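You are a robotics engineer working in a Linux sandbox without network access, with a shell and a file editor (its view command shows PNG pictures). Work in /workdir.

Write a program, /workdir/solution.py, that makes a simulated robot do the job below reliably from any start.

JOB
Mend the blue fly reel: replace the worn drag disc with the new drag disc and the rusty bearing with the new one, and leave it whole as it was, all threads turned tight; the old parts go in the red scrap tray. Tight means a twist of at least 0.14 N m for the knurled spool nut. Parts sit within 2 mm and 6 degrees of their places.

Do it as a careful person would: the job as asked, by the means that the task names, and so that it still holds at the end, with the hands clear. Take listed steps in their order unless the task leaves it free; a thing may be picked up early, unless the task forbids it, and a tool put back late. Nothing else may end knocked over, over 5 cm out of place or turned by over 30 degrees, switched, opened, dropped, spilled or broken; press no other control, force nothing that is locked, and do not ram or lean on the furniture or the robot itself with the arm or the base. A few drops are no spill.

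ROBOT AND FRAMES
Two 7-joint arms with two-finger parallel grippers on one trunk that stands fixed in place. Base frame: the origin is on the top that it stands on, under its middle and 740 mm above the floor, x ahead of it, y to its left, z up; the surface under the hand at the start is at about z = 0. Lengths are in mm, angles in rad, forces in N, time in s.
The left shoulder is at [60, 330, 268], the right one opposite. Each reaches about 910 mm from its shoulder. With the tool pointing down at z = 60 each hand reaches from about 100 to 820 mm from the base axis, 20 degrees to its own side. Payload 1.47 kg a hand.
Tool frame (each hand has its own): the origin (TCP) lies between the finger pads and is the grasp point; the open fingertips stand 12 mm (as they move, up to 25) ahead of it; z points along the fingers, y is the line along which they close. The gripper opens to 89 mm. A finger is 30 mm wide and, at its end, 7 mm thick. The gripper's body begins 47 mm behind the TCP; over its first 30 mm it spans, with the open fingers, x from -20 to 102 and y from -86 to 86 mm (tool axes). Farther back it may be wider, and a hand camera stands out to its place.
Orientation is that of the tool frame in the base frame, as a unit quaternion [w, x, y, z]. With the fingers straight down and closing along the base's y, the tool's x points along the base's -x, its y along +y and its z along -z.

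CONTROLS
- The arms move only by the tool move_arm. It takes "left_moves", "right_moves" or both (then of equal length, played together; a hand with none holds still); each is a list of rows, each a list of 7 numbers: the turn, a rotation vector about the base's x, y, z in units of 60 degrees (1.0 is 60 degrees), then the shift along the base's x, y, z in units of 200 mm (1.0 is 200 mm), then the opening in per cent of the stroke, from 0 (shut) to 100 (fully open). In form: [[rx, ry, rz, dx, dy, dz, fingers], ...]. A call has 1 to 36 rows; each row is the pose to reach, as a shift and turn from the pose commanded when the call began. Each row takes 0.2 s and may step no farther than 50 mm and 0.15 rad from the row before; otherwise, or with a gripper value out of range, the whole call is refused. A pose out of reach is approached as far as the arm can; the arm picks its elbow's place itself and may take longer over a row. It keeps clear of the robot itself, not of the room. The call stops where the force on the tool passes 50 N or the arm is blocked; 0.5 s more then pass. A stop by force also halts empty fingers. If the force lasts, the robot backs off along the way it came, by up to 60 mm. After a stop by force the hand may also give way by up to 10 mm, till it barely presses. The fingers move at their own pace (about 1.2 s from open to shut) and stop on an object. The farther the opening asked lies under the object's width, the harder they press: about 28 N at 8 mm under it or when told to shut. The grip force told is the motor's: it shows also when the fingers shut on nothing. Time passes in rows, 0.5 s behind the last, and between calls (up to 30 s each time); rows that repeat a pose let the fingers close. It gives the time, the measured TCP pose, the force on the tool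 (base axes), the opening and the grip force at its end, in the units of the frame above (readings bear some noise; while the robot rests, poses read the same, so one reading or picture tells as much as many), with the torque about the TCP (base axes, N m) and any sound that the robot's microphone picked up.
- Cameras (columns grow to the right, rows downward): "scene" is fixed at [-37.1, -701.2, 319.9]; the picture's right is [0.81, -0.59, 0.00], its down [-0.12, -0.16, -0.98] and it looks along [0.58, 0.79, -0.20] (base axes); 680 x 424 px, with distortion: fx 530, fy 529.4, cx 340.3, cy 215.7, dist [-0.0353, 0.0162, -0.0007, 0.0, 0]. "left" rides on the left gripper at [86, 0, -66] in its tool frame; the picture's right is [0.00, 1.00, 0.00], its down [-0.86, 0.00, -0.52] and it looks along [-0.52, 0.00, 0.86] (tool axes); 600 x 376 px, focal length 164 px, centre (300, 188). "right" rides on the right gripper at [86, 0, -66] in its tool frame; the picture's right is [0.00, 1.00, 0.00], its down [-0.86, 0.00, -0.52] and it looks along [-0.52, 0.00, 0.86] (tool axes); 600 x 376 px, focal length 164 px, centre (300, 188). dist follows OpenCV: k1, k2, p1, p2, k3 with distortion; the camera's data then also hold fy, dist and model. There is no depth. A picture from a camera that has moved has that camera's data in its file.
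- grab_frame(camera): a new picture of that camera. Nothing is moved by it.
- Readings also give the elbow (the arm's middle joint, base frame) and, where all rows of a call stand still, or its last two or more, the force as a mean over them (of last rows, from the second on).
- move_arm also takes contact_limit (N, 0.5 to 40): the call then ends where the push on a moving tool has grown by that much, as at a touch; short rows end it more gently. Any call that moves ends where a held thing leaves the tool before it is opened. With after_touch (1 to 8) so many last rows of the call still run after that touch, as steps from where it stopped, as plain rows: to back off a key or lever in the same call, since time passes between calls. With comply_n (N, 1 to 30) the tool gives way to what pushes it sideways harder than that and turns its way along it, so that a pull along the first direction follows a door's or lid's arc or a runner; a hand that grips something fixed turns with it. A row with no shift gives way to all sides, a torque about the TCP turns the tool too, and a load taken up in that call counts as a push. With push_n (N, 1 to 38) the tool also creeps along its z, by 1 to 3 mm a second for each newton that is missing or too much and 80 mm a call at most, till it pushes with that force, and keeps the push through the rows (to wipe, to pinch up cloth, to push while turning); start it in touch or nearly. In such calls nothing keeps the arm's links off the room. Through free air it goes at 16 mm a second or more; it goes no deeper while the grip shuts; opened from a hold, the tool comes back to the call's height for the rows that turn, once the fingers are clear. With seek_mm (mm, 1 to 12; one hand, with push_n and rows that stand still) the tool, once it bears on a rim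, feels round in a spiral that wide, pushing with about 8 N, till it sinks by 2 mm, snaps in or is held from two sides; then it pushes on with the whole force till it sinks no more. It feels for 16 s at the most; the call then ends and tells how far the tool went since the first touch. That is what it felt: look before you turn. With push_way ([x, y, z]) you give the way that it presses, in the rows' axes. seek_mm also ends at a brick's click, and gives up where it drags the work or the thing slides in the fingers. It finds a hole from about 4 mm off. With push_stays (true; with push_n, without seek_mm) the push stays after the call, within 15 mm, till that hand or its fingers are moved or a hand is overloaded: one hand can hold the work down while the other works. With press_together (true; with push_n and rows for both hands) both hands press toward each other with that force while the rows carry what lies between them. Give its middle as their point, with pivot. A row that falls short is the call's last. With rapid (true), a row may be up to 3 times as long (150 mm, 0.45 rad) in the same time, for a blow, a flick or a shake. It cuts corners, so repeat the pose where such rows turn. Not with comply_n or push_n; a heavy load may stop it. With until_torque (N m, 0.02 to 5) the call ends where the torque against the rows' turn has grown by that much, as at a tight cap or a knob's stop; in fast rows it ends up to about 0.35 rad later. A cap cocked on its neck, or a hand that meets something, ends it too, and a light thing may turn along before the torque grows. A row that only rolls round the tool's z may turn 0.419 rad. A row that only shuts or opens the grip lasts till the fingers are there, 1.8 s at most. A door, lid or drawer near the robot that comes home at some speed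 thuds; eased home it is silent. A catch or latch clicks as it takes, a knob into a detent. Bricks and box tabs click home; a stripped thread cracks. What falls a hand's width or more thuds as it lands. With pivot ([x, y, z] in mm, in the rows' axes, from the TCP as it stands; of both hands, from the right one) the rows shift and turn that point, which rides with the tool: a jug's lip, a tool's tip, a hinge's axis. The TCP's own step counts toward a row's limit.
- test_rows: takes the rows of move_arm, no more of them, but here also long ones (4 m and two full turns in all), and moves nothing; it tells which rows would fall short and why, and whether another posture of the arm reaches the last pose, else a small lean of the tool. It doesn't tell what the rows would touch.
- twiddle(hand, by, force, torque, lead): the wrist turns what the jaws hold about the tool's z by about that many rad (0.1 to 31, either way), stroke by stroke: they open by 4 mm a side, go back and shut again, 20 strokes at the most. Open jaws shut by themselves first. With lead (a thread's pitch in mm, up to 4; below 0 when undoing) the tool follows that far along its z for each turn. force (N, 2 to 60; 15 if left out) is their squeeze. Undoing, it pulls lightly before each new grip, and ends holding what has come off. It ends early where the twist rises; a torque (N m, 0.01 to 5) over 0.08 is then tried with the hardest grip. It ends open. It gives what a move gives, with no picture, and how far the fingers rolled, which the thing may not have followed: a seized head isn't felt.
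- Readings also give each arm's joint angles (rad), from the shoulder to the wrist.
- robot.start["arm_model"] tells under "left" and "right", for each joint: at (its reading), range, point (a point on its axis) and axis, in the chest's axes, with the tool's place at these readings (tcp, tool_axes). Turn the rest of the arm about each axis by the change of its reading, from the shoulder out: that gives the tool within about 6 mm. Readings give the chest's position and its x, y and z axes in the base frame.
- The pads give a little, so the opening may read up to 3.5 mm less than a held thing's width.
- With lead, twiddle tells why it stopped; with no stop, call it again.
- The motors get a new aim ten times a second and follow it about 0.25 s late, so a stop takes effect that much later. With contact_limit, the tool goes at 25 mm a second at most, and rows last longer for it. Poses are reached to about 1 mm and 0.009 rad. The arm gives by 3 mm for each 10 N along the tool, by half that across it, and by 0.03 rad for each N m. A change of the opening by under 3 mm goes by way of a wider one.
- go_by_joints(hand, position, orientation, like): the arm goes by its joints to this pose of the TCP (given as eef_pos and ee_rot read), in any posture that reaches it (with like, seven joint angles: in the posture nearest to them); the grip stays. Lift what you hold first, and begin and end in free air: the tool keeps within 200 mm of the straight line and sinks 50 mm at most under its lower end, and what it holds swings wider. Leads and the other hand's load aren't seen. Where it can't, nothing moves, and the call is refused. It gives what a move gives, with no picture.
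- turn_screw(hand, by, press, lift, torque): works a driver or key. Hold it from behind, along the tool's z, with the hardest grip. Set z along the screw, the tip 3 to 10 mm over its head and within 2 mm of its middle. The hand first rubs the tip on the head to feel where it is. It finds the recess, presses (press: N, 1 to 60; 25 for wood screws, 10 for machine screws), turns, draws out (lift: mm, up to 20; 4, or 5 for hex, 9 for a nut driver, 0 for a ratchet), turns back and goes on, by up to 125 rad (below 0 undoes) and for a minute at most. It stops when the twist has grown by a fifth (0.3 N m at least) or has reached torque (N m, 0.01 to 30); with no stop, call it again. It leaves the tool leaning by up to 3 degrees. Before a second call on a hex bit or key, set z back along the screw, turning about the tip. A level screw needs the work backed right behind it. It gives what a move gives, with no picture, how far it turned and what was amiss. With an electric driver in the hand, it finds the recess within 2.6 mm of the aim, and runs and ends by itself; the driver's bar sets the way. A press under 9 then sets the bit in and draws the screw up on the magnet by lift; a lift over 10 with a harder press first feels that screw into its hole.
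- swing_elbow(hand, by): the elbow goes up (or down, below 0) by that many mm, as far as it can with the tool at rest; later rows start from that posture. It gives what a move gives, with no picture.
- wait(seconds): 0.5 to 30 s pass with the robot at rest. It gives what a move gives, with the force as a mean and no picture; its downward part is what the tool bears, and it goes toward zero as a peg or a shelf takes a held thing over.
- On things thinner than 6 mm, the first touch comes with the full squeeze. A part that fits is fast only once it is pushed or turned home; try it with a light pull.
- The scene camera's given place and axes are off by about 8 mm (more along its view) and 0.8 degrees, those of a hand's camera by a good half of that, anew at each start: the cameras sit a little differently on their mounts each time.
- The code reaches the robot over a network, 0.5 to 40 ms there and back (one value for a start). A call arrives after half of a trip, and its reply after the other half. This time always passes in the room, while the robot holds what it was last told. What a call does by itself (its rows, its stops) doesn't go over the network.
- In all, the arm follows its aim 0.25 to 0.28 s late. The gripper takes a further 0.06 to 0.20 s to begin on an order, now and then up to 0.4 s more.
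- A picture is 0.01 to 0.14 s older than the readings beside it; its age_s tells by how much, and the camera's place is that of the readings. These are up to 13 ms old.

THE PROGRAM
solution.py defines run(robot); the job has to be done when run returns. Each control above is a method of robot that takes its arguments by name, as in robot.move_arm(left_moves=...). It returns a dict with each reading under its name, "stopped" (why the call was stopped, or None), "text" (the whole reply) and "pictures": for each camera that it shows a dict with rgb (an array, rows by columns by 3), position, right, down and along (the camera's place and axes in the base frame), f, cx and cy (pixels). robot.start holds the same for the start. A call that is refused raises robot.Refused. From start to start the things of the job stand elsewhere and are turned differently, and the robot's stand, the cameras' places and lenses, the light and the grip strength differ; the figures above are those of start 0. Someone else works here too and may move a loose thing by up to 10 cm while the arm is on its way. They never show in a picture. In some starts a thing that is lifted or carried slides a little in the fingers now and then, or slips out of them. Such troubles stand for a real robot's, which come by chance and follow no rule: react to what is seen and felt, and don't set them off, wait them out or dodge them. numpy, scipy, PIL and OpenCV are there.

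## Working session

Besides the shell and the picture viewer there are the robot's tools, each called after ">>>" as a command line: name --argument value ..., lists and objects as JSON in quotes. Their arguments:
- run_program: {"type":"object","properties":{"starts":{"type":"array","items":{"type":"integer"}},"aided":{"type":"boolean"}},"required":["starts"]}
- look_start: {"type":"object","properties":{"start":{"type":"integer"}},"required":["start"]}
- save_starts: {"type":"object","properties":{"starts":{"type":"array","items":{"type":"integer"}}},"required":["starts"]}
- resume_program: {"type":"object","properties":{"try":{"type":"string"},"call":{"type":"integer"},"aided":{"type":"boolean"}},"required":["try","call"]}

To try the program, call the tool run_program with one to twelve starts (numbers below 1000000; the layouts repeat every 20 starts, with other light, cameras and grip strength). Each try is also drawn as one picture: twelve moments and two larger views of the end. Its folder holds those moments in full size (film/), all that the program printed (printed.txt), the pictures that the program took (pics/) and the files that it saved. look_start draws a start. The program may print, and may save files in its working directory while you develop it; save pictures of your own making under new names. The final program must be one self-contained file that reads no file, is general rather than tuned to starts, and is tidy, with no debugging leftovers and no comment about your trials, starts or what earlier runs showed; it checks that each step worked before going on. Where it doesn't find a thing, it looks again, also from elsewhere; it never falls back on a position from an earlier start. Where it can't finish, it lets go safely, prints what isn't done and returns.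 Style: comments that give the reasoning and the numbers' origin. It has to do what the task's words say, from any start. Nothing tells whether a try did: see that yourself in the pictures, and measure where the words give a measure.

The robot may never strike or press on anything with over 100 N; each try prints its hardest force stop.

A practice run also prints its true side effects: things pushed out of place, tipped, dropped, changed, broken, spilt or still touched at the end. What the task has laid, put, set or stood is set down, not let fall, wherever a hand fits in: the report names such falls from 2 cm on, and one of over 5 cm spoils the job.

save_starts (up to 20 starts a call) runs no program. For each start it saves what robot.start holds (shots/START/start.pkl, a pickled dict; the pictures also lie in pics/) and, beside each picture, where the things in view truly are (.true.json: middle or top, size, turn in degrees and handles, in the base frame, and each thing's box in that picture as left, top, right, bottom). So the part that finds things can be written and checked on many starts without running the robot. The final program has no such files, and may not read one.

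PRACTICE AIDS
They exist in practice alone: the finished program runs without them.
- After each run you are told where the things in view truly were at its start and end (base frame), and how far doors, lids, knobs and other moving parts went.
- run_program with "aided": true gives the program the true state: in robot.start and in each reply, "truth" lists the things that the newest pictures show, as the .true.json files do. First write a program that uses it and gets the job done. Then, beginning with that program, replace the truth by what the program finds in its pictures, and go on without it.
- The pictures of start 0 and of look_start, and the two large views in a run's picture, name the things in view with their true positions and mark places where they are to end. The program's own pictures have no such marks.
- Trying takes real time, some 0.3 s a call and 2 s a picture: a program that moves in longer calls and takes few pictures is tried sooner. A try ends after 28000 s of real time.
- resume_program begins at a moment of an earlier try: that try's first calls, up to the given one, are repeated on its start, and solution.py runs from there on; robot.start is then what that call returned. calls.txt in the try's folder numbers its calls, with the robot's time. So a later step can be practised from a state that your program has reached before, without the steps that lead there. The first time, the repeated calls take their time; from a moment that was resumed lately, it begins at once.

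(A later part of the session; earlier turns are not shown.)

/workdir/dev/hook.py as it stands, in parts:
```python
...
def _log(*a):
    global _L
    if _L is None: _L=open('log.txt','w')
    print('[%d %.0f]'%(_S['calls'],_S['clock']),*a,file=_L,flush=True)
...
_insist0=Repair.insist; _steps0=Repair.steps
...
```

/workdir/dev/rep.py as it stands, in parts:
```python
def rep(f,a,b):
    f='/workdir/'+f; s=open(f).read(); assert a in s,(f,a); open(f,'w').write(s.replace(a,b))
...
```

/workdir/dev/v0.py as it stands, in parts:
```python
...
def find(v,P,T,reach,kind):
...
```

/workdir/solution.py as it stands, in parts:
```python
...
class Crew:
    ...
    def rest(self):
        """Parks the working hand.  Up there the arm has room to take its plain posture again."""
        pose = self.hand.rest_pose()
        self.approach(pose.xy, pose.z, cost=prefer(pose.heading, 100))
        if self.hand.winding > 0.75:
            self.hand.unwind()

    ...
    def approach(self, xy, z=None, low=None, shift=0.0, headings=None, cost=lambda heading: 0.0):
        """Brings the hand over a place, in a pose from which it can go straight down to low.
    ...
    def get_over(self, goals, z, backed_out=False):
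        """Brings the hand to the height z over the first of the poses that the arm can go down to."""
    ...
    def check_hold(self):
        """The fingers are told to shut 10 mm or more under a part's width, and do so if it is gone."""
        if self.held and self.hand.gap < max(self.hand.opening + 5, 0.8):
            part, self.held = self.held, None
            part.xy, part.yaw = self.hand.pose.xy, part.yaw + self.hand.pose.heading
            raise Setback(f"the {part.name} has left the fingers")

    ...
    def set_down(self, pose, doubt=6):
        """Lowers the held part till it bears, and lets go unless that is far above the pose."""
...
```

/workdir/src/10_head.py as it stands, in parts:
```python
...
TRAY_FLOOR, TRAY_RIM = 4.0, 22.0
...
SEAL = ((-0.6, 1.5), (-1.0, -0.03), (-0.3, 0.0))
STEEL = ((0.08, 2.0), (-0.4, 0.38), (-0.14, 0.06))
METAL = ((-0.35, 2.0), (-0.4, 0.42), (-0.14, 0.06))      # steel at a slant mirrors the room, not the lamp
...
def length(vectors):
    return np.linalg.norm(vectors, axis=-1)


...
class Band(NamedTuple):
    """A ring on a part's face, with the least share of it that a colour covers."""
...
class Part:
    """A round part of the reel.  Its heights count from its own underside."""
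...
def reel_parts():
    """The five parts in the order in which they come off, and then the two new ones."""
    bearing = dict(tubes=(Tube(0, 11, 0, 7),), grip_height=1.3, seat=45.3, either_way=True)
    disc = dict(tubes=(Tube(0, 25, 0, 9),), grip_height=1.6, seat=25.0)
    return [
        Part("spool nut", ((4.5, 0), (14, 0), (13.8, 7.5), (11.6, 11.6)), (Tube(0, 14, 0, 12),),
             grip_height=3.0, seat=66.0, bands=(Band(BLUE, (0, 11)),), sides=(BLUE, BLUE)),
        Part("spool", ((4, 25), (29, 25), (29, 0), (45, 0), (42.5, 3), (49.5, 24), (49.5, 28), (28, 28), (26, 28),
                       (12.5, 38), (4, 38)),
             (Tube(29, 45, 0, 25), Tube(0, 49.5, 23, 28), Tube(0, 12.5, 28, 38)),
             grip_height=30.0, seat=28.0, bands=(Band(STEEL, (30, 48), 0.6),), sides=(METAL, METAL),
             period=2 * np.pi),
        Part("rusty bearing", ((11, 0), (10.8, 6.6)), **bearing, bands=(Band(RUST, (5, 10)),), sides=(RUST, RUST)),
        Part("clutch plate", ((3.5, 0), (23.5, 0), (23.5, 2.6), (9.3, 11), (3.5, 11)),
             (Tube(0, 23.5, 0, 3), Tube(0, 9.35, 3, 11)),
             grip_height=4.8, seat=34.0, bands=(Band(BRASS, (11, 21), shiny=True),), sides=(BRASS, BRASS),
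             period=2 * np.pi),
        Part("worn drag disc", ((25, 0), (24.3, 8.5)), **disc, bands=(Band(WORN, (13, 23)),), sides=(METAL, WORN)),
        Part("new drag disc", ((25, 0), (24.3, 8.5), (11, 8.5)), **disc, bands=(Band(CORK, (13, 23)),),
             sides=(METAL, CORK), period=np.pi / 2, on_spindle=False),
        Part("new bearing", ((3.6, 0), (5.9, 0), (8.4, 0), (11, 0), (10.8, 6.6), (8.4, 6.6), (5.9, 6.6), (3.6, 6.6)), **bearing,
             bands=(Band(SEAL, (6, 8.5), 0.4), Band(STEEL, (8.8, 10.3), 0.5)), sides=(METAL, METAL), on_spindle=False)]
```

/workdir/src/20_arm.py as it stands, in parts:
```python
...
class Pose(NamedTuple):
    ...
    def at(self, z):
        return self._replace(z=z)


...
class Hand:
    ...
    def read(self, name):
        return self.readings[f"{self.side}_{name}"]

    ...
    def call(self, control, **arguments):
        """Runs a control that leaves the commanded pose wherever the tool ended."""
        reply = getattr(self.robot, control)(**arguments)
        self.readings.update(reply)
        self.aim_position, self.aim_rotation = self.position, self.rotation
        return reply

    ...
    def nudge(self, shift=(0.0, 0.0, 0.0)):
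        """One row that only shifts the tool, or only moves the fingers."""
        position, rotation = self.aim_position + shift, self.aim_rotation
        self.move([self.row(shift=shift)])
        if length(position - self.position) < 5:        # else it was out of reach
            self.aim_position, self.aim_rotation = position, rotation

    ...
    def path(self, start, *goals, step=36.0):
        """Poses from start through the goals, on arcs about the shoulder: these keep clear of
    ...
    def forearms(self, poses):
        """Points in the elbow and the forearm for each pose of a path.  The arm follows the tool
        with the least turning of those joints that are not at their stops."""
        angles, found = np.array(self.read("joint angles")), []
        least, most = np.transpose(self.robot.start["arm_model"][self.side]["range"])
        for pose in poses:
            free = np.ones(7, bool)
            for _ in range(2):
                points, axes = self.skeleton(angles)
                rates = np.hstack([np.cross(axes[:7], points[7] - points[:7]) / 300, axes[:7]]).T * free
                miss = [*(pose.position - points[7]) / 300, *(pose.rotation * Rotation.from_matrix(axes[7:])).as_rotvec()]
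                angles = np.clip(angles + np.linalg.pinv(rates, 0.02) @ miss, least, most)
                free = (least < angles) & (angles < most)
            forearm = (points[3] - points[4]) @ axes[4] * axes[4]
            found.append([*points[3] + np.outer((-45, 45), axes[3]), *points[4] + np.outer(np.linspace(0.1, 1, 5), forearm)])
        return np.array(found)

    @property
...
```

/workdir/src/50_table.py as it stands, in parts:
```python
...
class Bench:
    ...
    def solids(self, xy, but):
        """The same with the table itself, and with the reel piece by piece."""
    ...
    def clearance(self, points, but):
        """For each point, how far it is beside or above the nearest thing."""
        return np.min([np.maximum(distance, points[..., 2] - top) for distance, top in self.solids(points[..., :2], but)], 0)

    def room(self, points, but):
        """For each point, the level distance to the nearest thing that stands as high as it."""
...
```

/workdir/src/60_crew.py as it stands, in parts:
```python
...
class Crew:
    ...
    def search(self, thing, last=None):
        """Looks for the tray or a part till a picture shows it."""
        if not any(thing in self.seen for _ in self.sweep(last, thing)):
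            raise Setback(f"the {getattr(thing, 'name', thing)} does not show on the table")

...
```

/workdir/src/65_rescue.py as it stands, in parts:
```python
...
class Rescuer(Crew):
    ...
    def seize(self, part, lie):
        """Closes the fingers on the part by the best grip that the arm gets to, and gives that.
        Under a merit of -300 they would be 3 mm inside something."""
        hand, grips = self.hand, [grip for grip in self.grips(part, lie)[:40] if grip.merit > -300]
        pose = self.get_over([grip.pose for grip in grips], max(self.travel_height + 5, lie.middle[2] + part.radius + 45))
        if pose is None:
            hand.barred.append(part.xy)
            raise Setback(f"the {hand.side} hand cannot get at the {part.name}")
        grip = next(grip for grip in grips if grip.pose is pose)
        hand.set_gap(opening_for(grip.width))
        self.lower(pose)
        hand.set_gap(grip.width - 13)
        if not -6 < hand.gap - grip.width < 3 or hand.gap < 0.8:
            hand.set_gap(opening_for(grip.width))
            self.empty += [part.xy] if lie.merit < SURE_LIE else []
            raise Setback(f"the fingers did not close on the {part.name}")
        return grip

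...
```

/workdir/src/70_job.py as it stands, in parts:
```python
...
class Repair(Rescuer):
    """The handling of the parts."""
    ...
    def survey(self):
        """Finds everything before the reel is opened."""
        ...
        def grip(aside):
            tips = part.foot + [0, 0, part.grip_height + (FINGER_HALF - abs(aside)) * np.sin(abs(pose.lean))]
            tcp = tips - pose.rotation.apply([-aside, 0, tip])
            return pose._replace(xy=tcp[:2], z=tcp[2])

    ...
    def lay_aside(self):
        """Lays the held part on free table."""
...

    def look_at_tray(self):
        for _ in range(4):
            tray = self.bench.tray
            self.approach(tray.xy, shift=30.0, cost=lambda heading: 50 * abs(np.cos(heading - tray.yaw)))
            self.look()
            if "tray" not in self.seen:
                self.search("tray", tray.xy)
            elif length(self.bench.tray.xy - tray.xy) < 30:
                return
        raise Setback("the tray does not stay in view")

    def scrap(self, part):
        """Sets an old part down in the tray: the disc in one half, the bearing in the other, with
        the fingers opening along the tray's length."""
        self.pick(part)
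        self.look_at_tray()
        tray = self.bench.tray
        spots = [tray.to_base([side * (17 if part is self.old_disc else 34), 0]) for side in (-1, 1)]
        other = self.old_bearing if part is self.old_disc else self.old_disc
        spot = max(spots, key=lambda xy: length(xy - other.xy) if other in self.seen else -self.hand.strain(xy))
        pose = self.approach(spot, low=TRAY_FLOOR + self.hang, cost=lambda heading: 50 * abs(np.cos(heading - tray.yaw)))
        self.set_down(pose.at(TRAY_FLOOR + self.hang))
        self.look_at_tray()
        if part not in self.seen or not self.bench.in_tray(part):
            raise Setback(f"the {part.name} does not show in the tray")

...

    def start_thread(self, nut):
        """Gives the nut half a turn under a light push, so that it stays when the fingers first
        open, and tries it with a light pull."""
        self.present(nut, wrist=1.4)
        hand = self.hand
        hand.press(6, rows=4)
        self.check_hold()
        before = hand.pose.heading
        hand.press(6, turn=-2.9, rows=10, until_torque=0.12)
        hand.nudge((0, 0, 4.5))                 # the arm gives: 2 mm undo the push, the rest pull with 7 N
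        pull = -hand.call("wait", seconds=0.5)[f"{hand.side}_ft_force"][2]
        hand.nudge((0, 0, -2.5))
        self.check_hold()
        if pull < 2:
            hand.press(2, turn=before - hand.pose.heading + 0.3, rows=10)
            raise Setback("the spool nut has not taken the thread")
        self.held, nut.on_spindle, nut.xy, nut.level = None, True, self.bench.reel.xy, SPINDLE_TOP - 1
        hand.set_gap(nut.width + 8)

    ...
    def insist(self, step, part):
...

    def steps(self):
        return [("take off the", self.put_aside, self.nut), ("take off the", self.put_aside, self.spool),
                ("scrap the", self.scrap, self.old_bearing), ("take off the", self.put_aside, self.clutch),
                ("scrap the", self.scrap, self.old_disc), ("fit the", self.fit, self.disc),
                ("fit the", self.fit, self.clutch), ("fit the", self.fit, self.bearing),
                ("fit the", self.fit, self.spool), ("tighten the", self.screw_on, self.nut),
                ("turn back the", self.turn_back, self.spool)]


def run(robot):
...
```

```bash
cd /workdir && cat dev/seated.py; cat dev/hook.py | head -120; ls runs | tail -15
```

```text
import re,sys,glob
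exp={'new drag ':25,'clutch pl':34,'new beari':45,'reel spoo':28}
for f in sorted(glob.glob('runs/%s_start*/log.txt'%sys.argv[1])):
    T=open(f).read(); bad=[]
    for m in re.finditer(r'\[(\d+) \d+\] SEATED (.*?) likeness (\S+) (\[.*\])',T):
        for n,xy,z,yaw,tilt in eval(m[4]):
            if n in exp and (abs(z[0]-exp[n])>0.6 or tilt>1): bad.append((m[1],n,z,tilt))
    print(f[5:-8],'seeks',T.count('seek_mm'),'likes',re.findall(r'SEATED .*? likeness (\S+)',T),'clutch yaw',re.findall(r"'clutch pl', \[.*?\], \[.*?\], (\S+),",T)[-1:],bad)


# ================================================================= DEV HOOK (not in the final file)
import pickle as _pk, time as _time, traceback as _tb
_TN={'spool nut':'knurled spool nut','spool':'reel spool'}
_L=None; _S={'n':0,'truth':{},'rep':None,'calls':0,'clock':0}
def _log(*a):
    global _L
    if _L is None: _L=open('log.txt','w')
    print('[%d %.0f]'%(_S['calls'],_S['clock']),*a,file=_L,flush=True)
def _f(x,n=1): return np.round(np.asarray(x,float),n).tolist()
class _Robot:
    def __init__(s,r): s.r=r; s.start=r.start; s.Refused=r.Refused
    def __getattr__(s,name):
        fn=getattr(s.r,name)
        def call(**kw):
            try: rep=fn(**kw)
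            except s.r.Refused as e:
                _log('REFUSED',name,e); raise
            _S['calls']+=1; _S['clock']=rep.get('clock',_S['clock'])
            side=kw.get('hand') or kw.get('camera') or ('left' if 'left_moves' in kw else 'right')
            opt={k:(v if not isinstance(v,list) else len(v)) for k,v in kw.items() if k not in('hand',)}
            if name=='grab_frame':
                _S['truth']={t['name']:t for t in rep.get('truth') or []}
            elif name=='test_rows':
                if 'every row' not in rep['text']: _log('  test',rep['text'][-230:].replace('\n',' '))
            elif name!='wait':
                R=Rotation.from_quat(np.roll(rep[side+'_ee_rot'],-1)).apply([1,0,0])
                extra=[l for l in rep['text'].split('\n') if not l.startswith(('clock','left_','right_','chest','right joints','left joints','stopped'))]
                _log('  .',name,side[0],' '.join(f'{k[:7]}={v}' for k,v in opt.items()),rep[side+'_eef_pos'],'h%.0f'%np.degrees(angle_of(R)),'F',rep[side+'_ft_force'],'g',rep[side+'_finger_gap'],'el',_f(rep[side+'_elbow'],0),'j',_f(np.array(rep[side+'_joint angles'])[[0,1,2,6]]),rep['stopped'] or '',*extra)
            return rep
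        return call
_look0=Hand.look
def _look(self):
    v=_look0(self); _S['n']+=1; rp=_S['rep']; v.n=_S['n']; v.truth=_S['truth']
    P={k:x for k,x in v.picture.items() if k!='rgb'}
    P.update(png=cv2.imencode('.png',np.asarray(v.picture['rgb']))[1],truth=list(_S['truth'].values()),mount=self.mount.copy(),side=self.side,tcp=self.position,gap=self.gap,heading=self.pose.heading,
             held=rp.held.name if rp.held else None,hang=rp.hang,reel=rp.bench.reel and tuple(rp.bench.reel),tray=rp.bench.tray and tuple(rp.bench.tray),parts=[(p.name,p.on_spindle,p.xy,p.level) for p in rp.bench.parts],why=[f.name for f in _tb.extract_stack()[-8:-1] if f.name not in('w','_look','look','_clook')][-1])
    _pk.dump(P,open('v%03d.pkl'%_S['n'],'wb'))
    msg=''
    if rp.held:
        t=_S['truth'].get(_TN.get(rp.held.name,rp.held.name))
        if t: msg='HELD true offset %s dz %.1f tilt %s yaw %s'%(_f(turned(np.array(t['centre'][:2])-self.position[:2],-self.pose.heading)),t['foot_top_z'][0]-(self.position[2]-rp.hang),t['tilt'],t['yaw'])
    _log('PIC v%03d'%_S['n'],P['why'],msg)
    return v
Hand.look=_look
_clook0=Crew.look
def _clook(self,*a,**k):
    v=_clook0(self,*a,**k); out=[]
    for p in self.bench.parts:
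        t=_S['truth'].get(_TN.get(p.name,p.name))
        if p in self.seen: out.append(f"{p.name} {_f(p.foot,0)}"+(f" e{_f(p.xy-t['centre'][:2])}" if t else ' NO-TRUTH' if _S['truth'] else '')+(f" TILT{t['tilt']}" if t and t['tilt']>3 else ''))
        elif t and not p.on_spindle and p is not self.held and length(v.position[:2]-t['centre'][:2])<0.8*v.position[2]: out.append(f"(unseen {p.name} {t['centre']} t{t['tilt']})")
    if 'tray' in self.seen:
        t=_S['truth'].get('scrap tray'); out.append(f"tray {_f(self.bench.tray.xy,0)}"+(f" e{_f(self.bench.tray.xy-t['centre'][:2])}" if t else ''))
    _log('   sees',' | '.join(out)); return v
Crew.look=_clook
def _wrap(cls,name,after=None):
    fn=getattr(cls,name)
    def w(self,*a,**k):
        _log(name.upper(),self.hand.side,*[x.name if isinstance(x,Part) else _f(x,0) for x in a if isinstance(x,(Part,np.ndarray))])
        try: r=fn(self,*a,**k)
        except (Setback,GiveUp) as e:
            _log('!!',name,repr(e)); raise
        if after: after(self,r,*a)
        return r
    setattr(cls,name,w)
def _seated(self,v,part):
    f=fit_part(v,part,part.foot,2.0)
    _log('SEATED',part.name,'likeness %.2f'%likeness(v,part,f,slice(2,8)),[(n[:9],t['centre'][:2],t['foot_top_z'],t['yaw'],t['tilt']) for n,t in _S['truth'].items() if 'centre' in t and length(self.bench.reel.xy-t['centre'][:2])<50])
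for _n in ('put_aside','scrap','fit','screw_on','search','recover','pick','lay_aside','rest','present','turn_back','retrieve','salvage','back_out'): _wrap(Repair,_n)
_find0=find_lie; _CASES=[]
def find_lie(views,part,around,reach,*a):
    t0=_time.process_time(); lie=_find0(views,part,around,reach,*a)
    ts=[v.truth.get(_TN.get(part.name,part.name)) for v in views]; t=next((t for t in ts[::-1] if t),None)
    _log('LIE',part.name,'case %d n%d at %s merit %.2f'%(len(_CASES),len(views),_f(around,0),lie.merit),_f(lie.middle),'tilt %.0f dir %.0f'%(np.degrees(np.arccos(lie.axis[2])),np.degrees(angle_of(lie.axis))),
         t and 'TRUE %s t%s err %.1f'%(t['centre'],t['tilt'],length(lie.middle+lie.axis*(t['size'][2]-part.face)/2-t['centre'])),'cpu %.0f'%(_time.process_time()-t0))
    _CASES.append(dict(part=part.name,truth=t,close=[v.n for v in views],around=around,reach=reach,lie=tuple(lie),bare=np.packbits(a[0].bare))); _pk.dump(_CASES,open('cases.pkl','wb'))
    return lie
_lower0=Repair.lower
def _lower(self,goal):
    if any(g[1] is goal for g in _S.get('grips',[])):
        k,g=next((k,g) for k,g in enumerate(_S['grips']) if g[1] is goal)
        _log('GRIP #%d merit %.0f (best %.0f)'%(k,g[0],_S['grips'][0][0]),_f(goal.position),'h%.0f rel %.0f lean %.0f -> %.0f w%.0f'%(*np.degrees([goal.heading,goal.heading-self.hand.azimuth(goal.xy),goal.lean,g[3]]),g[2]),'clear %.1f'%self.bench.clearance(hand_outline(goal,g[2]+6),_S['gp']).min())
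    return _lower0(self,goal)
Repair.lower=_lower
_wrap(Repair,'grips',lambda s,r,p,l:_S.update(grips=r,gp=p))
_wrap(Repair,'measure_reel',lambda s,r:_log('REEL',_f(s.bench.reel.xy,2),_f(np.degrees(s.bench.reel.yaw),2),'mount',_f(s.hand.mount[:3]),_f(np.degrees(s.hand.mount[3:]),2)))
_wrap(Repair,'measure_turn',lambda s,r,p:_log('TURN',r,_f(np.degrees(p.yaw)),'true',_f(wrap((_S['truth'].get(p.name) or {'yaw':np.nan})['yaw'],90))))
_wrap(Repair,'check_seated',_seated)
_clear0=Crew.arm_is_clear
def _clear(self,path):
    P=self.hand.forearms([self.hand.pose,*path]); r=self.bench.room_for_arm(P); ok=_clear0(self,path)
    if r.min()<30: k=np.unravel_index(r.argmin(),r.shape); _log('ARM',self.hand.side,ok,'room %.0f start %.0f'%(r.min(),r[0].min()),'pose %d/%d pt %d'%(k[0],len(r),k[1]),_f(P[k],0),'to',_f(path[-1].position,0))
    return ok
Crew.arm_is_clear=_clear
_travel0=Crew.travel
def travel(self,path):
    e=self.hand.forearms(path)[-1,:2].mean(0); _travel0(self,path); d=length(e-self.hand.read('elbow'))
    _log('ELB miss %.0f'%d)
Crew.travel=travel
_init0=Repair.__init__
def _init(self,robot): _init0(self,robot); _S['rep']=self
Repair.__init__=_init
_insist0=Repair.insist; _steps0=Repair.steps
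def _dump(self,lost=None):
    _pk.dump(dict(step=_S['step'],calls=_S['calls'],lost=lost,
        parts=[dict(p.__dict__) for p in self.bench.parts] and [{k:v for k,v in p.__dict__.items() if k in ('on_spindle','xy','level','yaw')} for p in self.bench.parts],
        reel=tuple(self.bench.reel),tray=tuple(self.bench.tray),bare=np.packbits(self.bench.bare),mounts=[h.mount for h in self.hands],side=self.hand.side,handle=self.bench.handle),open('%s%04d.pkl'%('lost' if lost else 'state',_S['calls']),'wb'))
_recover0=Repair.recover
def _recover(self,part):
    if not self.held: _dump(self,part.name)
    return _recover0(self,part)
Repair.recover=_recover
def _insist(self,step,part):
    _log('STEP',part.name,'cpu %.0f'%_time.process_time())
    _S['step']=[i for i,(_,s,p) in enumerate(_steps0(self)) if s==step and p is part][:1]; _S['step']=(_S['step'] or [0])[0]; _dump(self)
    return _insist0(self,step,part)
Repair.insist=_insist
_run0=run
038_start352
038_start355
038_start358
039_start347
039_start360
039_start361
039_start364
039_start365
039_start368
039_start370
039_start371
039_start372
039_start373
039_start374
039_start377
```

```bash
cd /workdir && grep -n "SCREW_ON" runs/039_start347/log.txt; n=$(grep -n "has not taken" runs/039_start347/log.txt | head -1 | cut -d: -f1); sed -n "$((n-16)),$((n))p" runs/039_start347/log.txt | cut -c1-190; echo; n=$(grep -n "until_t" runs/039_start347/log.txt | tail -1 | cut -d: -f1); sed -n "$((n-8)),$((n+8))p" runs/039_start347/log.txt | cut -c1-170
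```

```text
470:[418 709] SCREW_ON right spool nut
508:[452 761] SCREW_ON right spool nut
[428 727]   . move_arm r right_m=4 contact=6 [360.7, 48.7, 42.2] h165 F [0.6, 0.8, 0.1] g 41.6 el [204.0, -255.0, 516.0] j [0.3, 0.4, 0.6, -1.7] 
[429 728]   . move_arm r right_m=5 contact=6 [360.2, 49.2, 29.3] h165 F [-0.3, -0.1, 0.4] g 41.6 el [209.0, -251.0, 514.0] j [0.3, 0.5, 0.6, -1.7] 
[430 729]   . move_arm r right_m=1 [361.2, 49.8, 28.0] h165 F [0.3, 0.0, -0.2] g 41.6 el [215.0, -249.0, 512.0] j [0.3, 0.5, 0.6, -1.7] 
[431 730]   . move_arm r right_m=1 [360.2, 49.0, 28.2] h165 F [-1.4, 0.8, 0.3] g 41.6 el [212.0, -253.0, 514.0] j [0.3, 0.5, 0.6, -1.7] 
[432 731]   . move_arm r right_m=1 [360.2, 49.0, 28.2] h165 F [-0.9, 0.0, -0.1] g 26.7 el [212.0, -253.0, 514.0] j [0.3, 0.5, 0.6, -1.7] 
[433 732]   . move_arm r right_m=2 contact=15 [359.8, 48.7, 40.5] h165 F [0.6, -0.5, 0.1] g 26.7 el [207.0, -255.0, 515.0] j [0.3, 0.4, 0.6, -1.7] 
[435 733] PIC v034 present HELD true offset [-1.0, -0.6] dz -0.0 tilt 0 yaw 90.0
[437 738]   . move_arm r right_m=20 [498.2, 46.8, 114.0] h120 F [0.0, -0.3, -1.0] g 26.7 el [229.0, -250.0, 497.0] j [0.3, 0.5, 0.4, -1.2] 
[438 738]   . move_arm r right_m=1 [499.7, 46.5, 115.2] h120 F [0.1, -0.6, -0.5] g 26.7 el [229.0, -250.0, 497.0] j [0.3, 0.5, 0.4, -1.2] 
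[438 738] ELB miss 3
[439 740]   . move_arm r right_m=3 contact=4 [500.3, 47.5, 105.5] h120 F [-0.6, -1.0, 0.1] g 26.7 el [233.0, -243.0, 493.0] j [0.3, 0.5, 0.4, -1.2] 
[440 741]   . move_arm r right_m=4 push_n=6 [499.8, 47.9, 101.9] h120 F [-2.8, -2.2, 7.5] g 26.7 el [235.0, -245.0, 493.0] j [0.3, 0.5, 0.4, -1.2] 
[441 744]   . move_arm r right_m=10 push_n=6 until_t=0.12 [500.3, 47.5, 101.2] h-46 F [-3.4, -2.2, 4.5] g 26.7 el [195.0, -204.0, 500.0] j [0.8, 0.5, -0.1, 1.5] 
[442 744]   . move_arm r right_m=1 [500.3, 47.5, 101.2] h-46 F [0.1, 0.3, -2.5] g 26.7 el [195.0, -204.0, 500.0] j [0.8, 0.5, -0.1, 1.5] 
[444 746]   . move_arm r right_m=1 [500.3, 47.6, 101.2] h-46 F [-0.7, -2.7, 1.5] g 26.7 el [196.0, -203.0, 502.0] j [0.8, 0.5, -0.1, 1.5] 
[445 748]   . move_arm r right_m=10 push_n=2 [499.5, 48.4, 101.8] h137 F [-0.2, -0.9, -0.3] g 26.7 el [239.0, -248.0, 492.0] j [0.3, 0.6, 0.5, -1.5] 
[445 748] !! screw_on Setback('the spool nut has not taken the thread')

[464 776]   . move_arm r right_m=1 [359.8, 49.8, 27.5] h165 F [-0.4, -0.6, 0.4] g 27.0 el [211.0, -250.0, 514.0] j [0.3, 0.5, 0.6, -1.7] 
[465 777]   . move_arm r right_m=2 contact=15 [359.1, 50.0, 39.3] h165 F [0.0, 0.5, -0.1] g 27.0 el [204.0, -255.0, 515.0] j [0.3, 0.4, 0.6, -1.7] 
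[467 778] PIC v036 present HELD true offset [-0.8, -0.0] dz 0.3 tilt 0 yaw 60.0
[469 783]   . move_arm r right_m=20 [500.7, 47.8, 113.9] h120 F [0.7, 0.3, -0.3] g 27.0 el [228.0, -243.0, 496.0] j [0.3, 0.5, 0.4, -1.2] 
[470 784]   . move_arm r right_m=1 [501.3, 47.2, 113.5] h120 F [-0.9, 0.5, -0.4] g 27.0 el [228.0, -243.0, 496.0] j [0.3, 0.5, 0.4, -1.2] 
[470 784] ELB miss 3
[471 785]   . move_arm r right_m=3 contact=4 [499.6, 47.3, 104.4] h120 F [0.0, -0.8, 0.4] g 27.0 el [230.0, -246.0, 494.0] j [0.3, 0.5, 0.4, -1.2] 
[472 786]   . move_arm r right_m=4 push_n=6 [499.9, 47.9, 101.4] h120 F [-2.9, -2.5, 7.2] g 27.0 el [234.0, -244.0, 491.0] j [0.3, 0.5, 0.4, -1.2] 
[473 789]   . move_arm r right_m=10 push_n=6 until_t=0.12 [500.1, 47.7, 100.3] h-46 F [-2.7, -1.8, 5.0] g 27.0 el [197.0, -200.0, 500.0] j [0.8, 0.5, -0.1, 1.5] 
[474 790]   . move_arm r right_m=1 [500.0, 47.7, 100.3] h-46 F [0.4, 3.0, -1.3] g 27.0 el [195.0, -203.0, 496.0] j [0.8, 0.5, -0.1, 1.5] 
[476 791]   . move_arm r right_m=1 [500.1, 47.7, 100.3] h-46 F [-2.4, 1.5, 1.7] g 27.0 el [195.0, -203.0, 496.0] j [0.8, 0.5, -0.1, 1.5] 
[477 793]   . move_arm r right_m=1 [500.5, 46.8, 99.1] h-46 F [-0.1, 0.2, 0.5] g 35.6 el [196.0, -203.0, 500.0] j [0.8, 0.5, -0.1, 1.5] 
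[478 794]   . move_arm r right_m=1 [500.5, 47.0, 100.3] h-46 F [-0.5, 0.6, -0.8] g 35.6 el [195.0, -202.0, 503.0] j [0.8, 0.5, -0.1, 1.5] 
[479 794]   . move_arm r right_m=1 [499.9, 47.7, 101.6] h-46 F [-0.1, 0.2, 0.2] g 35.6 el [195.0, -202.0, 503.0] j [0.8, 0.5, -0.1, 1.5] 
[480 857]   . twiddle r by=31 force=20 lead=1.25 torque=0.23 [499.8, 47.5, 97.0] h-147 F [0.2, 1.2, 0.7] g 41.2 el [170.0, -166.0, 492.0] j [1.1, 0.6, -0.5, 3.1]  fingers
[481 858]   . move_arm r right_m=1 [499.9, 47.4, 98.1] h-147 F [0.5, -0.5, -0.5] g 41.2 el [169.0, -166.0, 492.0] j [1.1, 0.6, -0.5, 3.1] 
[482 920]   . twiddle r by=31 force=20 lead=1.25 torque=0.23 [500.6, 48.3, 95.5] h-147 F [0.3, -0.3, 0.2] g 41.2 el [169.0, -161.0, 490.0] j [1.1, 0.6, -0.5, 3.1]  finger
```

```bash
cd /workdir && for d in runs/03[79]_start*; do grep -B1 -A1 "until_t" $d/log.txt | python -c "
import sys,re
out=[]
for l in sys.stdin:
    m=re.search(r'\[(-?[\d.]+), (-?[\d.]+), (-?[\d.]+)\] h(\S+) F \[.*?, .*?, (\S+)\] g (\S+)',l)
    if m: out.append('z%s F%s'%(m[3],m[5]))
print('$d'[5:],out)"; done
```

```text
037_start262 ['z101.6 F6.2', 'z101.0 F5.4', 'z101.0 F-7.4']
037_start283 ['z102.0 F7.2', 'z101.3 F3.3', 'z101.4 F-7.1']
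037_start302 ['z102.2 F9.0', 'z101.6 F6.9', 'z101.7 F-6.3']
037_start303 ['z103.8 F6.0', 'z103.1 F6.3', 'z103.2 F-6.4']
037_start306 ['z101.8 F7.3', 'z101.2 F4.7', 'z101.2 F-6.3']
037_start307 ['z101.1 F7.5', 'z100.8 F6.7', 'z100.8 F-1.6']
037_start309 ['z105.1 F7.8', 'z104.5 F6.8', 'z104.5 F-0.9', 'z102.2 F5.7', 'z101.5 F5.0', 'z101.5 F-2.4']
037_start318 ['z102.3 F6.9', 'z101.7 F5.9', 'z101.7 F-5.8']
037_start322 ['z102.5 F7.7', 'z101.7 F4.4', 'z101.7 F-4.8']
037_start323 ['z103.2 F7.0', 'z102.9 F6.4', 'z102.9 F-6.9']
037_start326 ['z101.8 F6.7', 'z101.0 F4.8', 'z101.0 F-5.7']
037_start338 ['z102.8 F7.1', 'z101.9 F4.6', 'z102.0 F-4.8']
039_start347 ['z101.9 F7.5', 'z101.2 F4.5', 'z101.2 F-2.5', 'z101.4 F7.2', 'z100.3 F5.0', 'z100.3 F-1.3']
039_start360 ['z102.3 F6.8', 'z101.7 F3.2', 'z101.8 F-5.5']
039_start361 ['z102.2 F6.9', 'z101.7 F7.1', 'z101.7 F-6.6']
039_start364 ['z102.5 F7.9', 'z101.5 F4.5', 'z101.5 F-10.5']
039_start365 ['z101.4 F7.9', 'z100.7 F4.5', 'z100.7 F-2.5']
039_start368 ['z102.3 F6.4', 'z101.7 F5.0', 'z101.7 F-5.1']
039_start370 ['z102.5 F5.9', 'z101.8 F3.3', 'z101.8 F-6.8']
039_start371 ['z101.9 F6.0', 'z101.2 F6.1', 'z101.2 F-4.6']
039_start372 ['z102.7 F9.0', 'z102.5 F5.8', 'z102.5 F-2.7']
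039_start373 ['z102.4 F7.0', 'z101.7 F3.9', 'z101.7 F-3.7']
039_start374 ['z102.3 F7.0', 'z101.4 F5.3', 'z101.4 F-1.1']
039_start377 ['z101.6 F6.3', 'z101.1 F4.9', 'z101.1 F-2.8']
```

```bash
cd /workdir && python - <<'E'
import re,glob,numpy as np
n=0
for f in sorted(glob.glob('runs/0[23]*_start*/log.txt')):
    T=open(f).read()
    tr=[(m.start(),np.array(eval(m[1]))) for m in re.finditer(r'tray (\[[^\]]*\])',T)]
    if not tr: continue
    n+=1
    jumps=[(T.count('STEP',0,b[0]),np.round(b[1]-a[1]).tolist()) for a,b in zip(tr,tr[1:]) if np.linalg.norm(b[1]-a[1])>20]
    # last look of scrap disc
    i=T.find('STEP new drag disc')
    last=[l for l in T[:i].split('\n') if 'sees' in l][-1] if i>0 else None
    miss = last is not None and 'rusty bearing [' not in last.replace('(unseen rusty','')
    if jumps or miss: print(f[5:-8],jumps,'RUSTY UNSEEN '+last[:200] if miss else '')
print(n)
E
sed -n 120,140p dev/hook.py
```

```text
020_start58 [(0, [0.0, 23.0])] 
_run0=run
def run(robot):
    _S['truth']={t['name']:t for t in robot.start.get('truth') or []}
    try: _run0(_Robot(robot))
    except Exception:
        _log(_tb.format_exc()); print('CRASH',_tb.format_exc()[-300:])
    finally:
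        b=_S['rep'].bench; cv2.imwrite('map.png',np.dstack([b.bare*255,np.clip(b.from_tall*2,0,255),(b.from_tall<=0)*255]).astype(np.uint8)[::-1,::-1]); _log('END cpu %.0f'%_time.process_time())Traceback (most recent call last):
  File "<stdin>", line 8, in <module>
ValueError: operands could not be broadcast together with shapes (3,) (2,) 
```

```bash
cd /workdir && python - <<'E'
import re,glob,numpy as np
n=0
for f in sorted(glob.glob('runs/0[23]*_start*/log.txt')):
    T=open(f).read()
    tr=[(m.start(),np.array(eval(m[1]))[:2]) for m in re.finditer(r'(?:sees|\|) tray (\[[^\]]*\])',T)]
    if not tr: continue
    n+=1
    jumps=[(T.count('STEP',0,b[0]),np.round(b[1]-a[1]).tolist()) for a,b in zip(tr,tr[1:]) if np.linalg.norm(b[1]-a[1])>20]
    i=T.find('STEP new drag disc')
    last=([l for l in T[:i].split('\n') if 'sees' in l] or [None])[-1] if i>0 else None
    miss = last is not None and 'rusty bearing [' not in last.replace('(unseen rusty','')
    if jumps or miss: print(f[5:-8],jumps,'RUSTY UNSEEN '+last[:200] if miss else '')
print(n)
E
grep -l Traceback runs/03*_start*/log.txt
```

```text
020_start58 [(0, [0.0, 23.0])] 
021_start0 [(0, [-9.0, -22.0])] 
021_start14 [(0, [4.0, 23.0]), (0, [16.0, -22.0])] 
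021_start15 [(0, [14.0, 18.0])] 
022_start72 [(0, [-11.0, 18.0]), (0, [15.0, -14.0])] 
022_start76 [(0, [-3.0, 20.0]), (0, [-6.0, -22.0])] 
023_start105 [(0, [0.0, -21.0])] 
023_start118 [(0, [-18.0, 19.0]), (3, [13.0, 17.0])] 
024_start127 [(0, [11.0, -17.0]), (3, [-4.0, 21.0])] 
032_start152 [(0, [2.0, -22.0])] 
156
```

```bash
cd /workdir && cat dev/rep.py && python - <<'E'
import sys; sys.path.insert(0,'dev')
from rep import *
rep('src/10_head.py','''        Part("new bearing", ((3.6, 0), (5.9, 0), (8.4, 0), (11, 0), (10.8, 6.6), (8.4, 6.6), (5.9, 6.6), (3.6, 6.6)), **bearing,
             bands=(Band(SEAL, (6, 8.5), 0.4), Band(STEEL, (8.8, 10.3), 0.5)), sides=(METAL, METAL), on_spindle=False)]''',
'''        Part("new bearing", ((3.6, 0), (5.9, 0), (8.4, 0), (11, 0), (10.8, 6.6), (8.4, 6.6), (5.9, 6.6), (3.6, 6.6)),
             **bearing, bands=(Band(SEAL, (6, 8.5), 0.4), Band(STEEL, (8.8, 10.3), 0.5)), sides=(METAL, METAL),
             on_spindle=False)]''')
rep('src/20_arm.py','''                miss = [*(pose.position - points[7]) / 300, *(pose.rotation * Rotation.from_matrix(axes[7:])).as_rotvec()]
''','''                twist = (pose.rotation * Rotation.from_matrix(axes[7:])).as_rotvec()
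                miss = [*(pose.position - points[7]) / 300, *twist]
''')
rep('src/20_arm.py','''            found.append([*points[3] + np.outer((-45, 45), axes[3]), *points[4] + np.outer(np.linspace(0.1, 1, 5), forearm)])
''','''            found.append([*points[3] + np.outer((-45, 45), axes[3]),
                          *points[4] + np.outer(np.linspace(0.1, 1, 5), forearm)])
''')
rep('src/50_table.py','''        return np.min([np.maximum(distance, points[..., 2] - top) for distance, top in self.solids(points[..., :2], but)], 0)
''','''        return np.min([np.maximum(distance, points[..., 2] - top)
                       for distance, top in self.solids(points[..., :2], but)], 0)
''')
rep('src/65_rescue.py','''        pose = self.get_over([grip.pose for grip in grips], max(self.travel_height + 5, lie.middle[2] + part.radius + 45))
''','''        z = max(self.travel_height + 5, lie.middle[2] + part.radius + 45)
        pose = self.get_over([grip.pose for grip in grips], z)
''')
rep('src/70_job.py','''        pose = self.approach(spot, low=TRAY_FLOOR + self.hang, cost=lambda heading: 50 * abs(np.cos(heading - tray.yaw)))
''','''        pose = self.approach(spot, low=TRAY_FLOOR + self.hang, cost=self.across_tray)
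''')
rep('src/70_job.py','''    def look_at_tray(self):
        for _ in range(4):
            tray = self.bench.tray
            self.approach(tray.xy, shift=30.0, cost=lambda heading: 50 * abs(np.cos(heading - tray.yaw)))
''','''    def across_tray(self, heading):
        """A cost that has the fingers, and the picture's long side, run along the tray."""
        return 50 * abs(np.cos(heading - self.bench.tray.yaw))

    def look_at_tray(self):
        """Follows the tray, which may have been moved, till it is right under the camera."""
        for _ in range(4):
            tray = self.bench.tray
            self.approach(tray.xy, shift=30.0, cost=self.across_tray)
''')
rep('src/70_job.py','''        """Sets an old part down in the tray: the disc in one half, the bearing in the other, with
        the fingers opening along the tray's length."""
''','''        """Sets an old part down in the tray: the disc in one half, the bearing in the other."""
''')
rep('src/70_job.py','''    def start_thread(self, nut):
''','''    def holds_fast(self):
        """Tries the held part with a light pull.  The arm gives: the first 2 mm only undo a push,
        and each further one pulls with 3 N."""
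        hand, z = self.hand, self.hand.pose.z
        for lift in (4.0, 1.5, 1.5):
            hand.nudge((0, 0, lift))
            pull = -hand.call("wait", seconds=0.5)[f"{hand.side}_ft_force"][2]
            if pull > 3 or hand.pose.z > z + 1.5:
                break
        hand.nudge((0, 0, -2.5))
        self.check_hold()
        return pull > 3

    def start_thread(self, nut):
''')
rep('src/70_job.py','''        hand.nudge((0, 0, 4.5))                 # the arm gives: 2 mm undo the push, the rest pull with 7 N
        pull = -hand.call("wait", seconds=0.5)[f"{hand.side}_ft_force"][2]
        hand.nudge((0, 0, -2.5))
        self.check_hold()
        if pull < 2:
''','''        if not self.holds_fast():
''')
rep('src/70_job.py','''    def steps(self):
''','''    def withdraw(self):
        """Lets go of what is held, on free table or else on whatever is below, and parks the hand."""
        if self.held:
            with suppress(GiveUp, Setback):
                self.lay_aside()
        if self.held:
            self.set_down(self.hand.pose.at(self.hang), doubt=self.hand.pose.z - self.hang)
        self.rest()

    def steps(self):
''')
s=open('src/70_job.py').read()
s=s[:s.index('def run(robot):')]+'''def run(robot):
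    repair = Repair(robot)
    steps = repair.steps()
    try:
        repair.survey()
        while steps:
            repair.insist(*steps[0][1:])
            steps.pop(0)
        print("The reel is mended and the old parts are in the tray.")
    except Exception as reason:                 # whatever the cause, the hand has to let go safely
        print(f"Stopped: {reason}. Not done: {', '.join(f'{verb} {part.name}' for verb, _, part in steps)}.")
    try:
        repair.withdraw()
    except (Setback, robot.Refused) as reason:
        print(f"The hand could not be cleared: {reason}.")
'''
open('src/70_job.py','w').write(s)
# let the hook log unexpected exceptions
rep('dev/hook.py','''    return _insist0(self,step,part)
''','''    try: return _insist0(self,step,part)
    except (GiveUp,Setback): raise
    except Exception:
        _log(_tb.format_exc()); raise
''')
E
dev/build.sh; awk 'length>120' src/*.py; python -m pyflakes solution.py 2>&1 | head
```

```text
def rep(f,a,b):
    f='/workdir/'+f; s=open(f).read(); assert a in s,(f,a); open(f,'w').write(s.replace(a,b))
def between(f,a,b,new):
    f='/workdir/'+f; s=open(f).read(); i=s.index(a); j=s.index(b,i) if b else len(s); open(f,'w').write(s[:i]+new+s[j:])
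2093 solution.py
python3.13: No module named pyflakes
```

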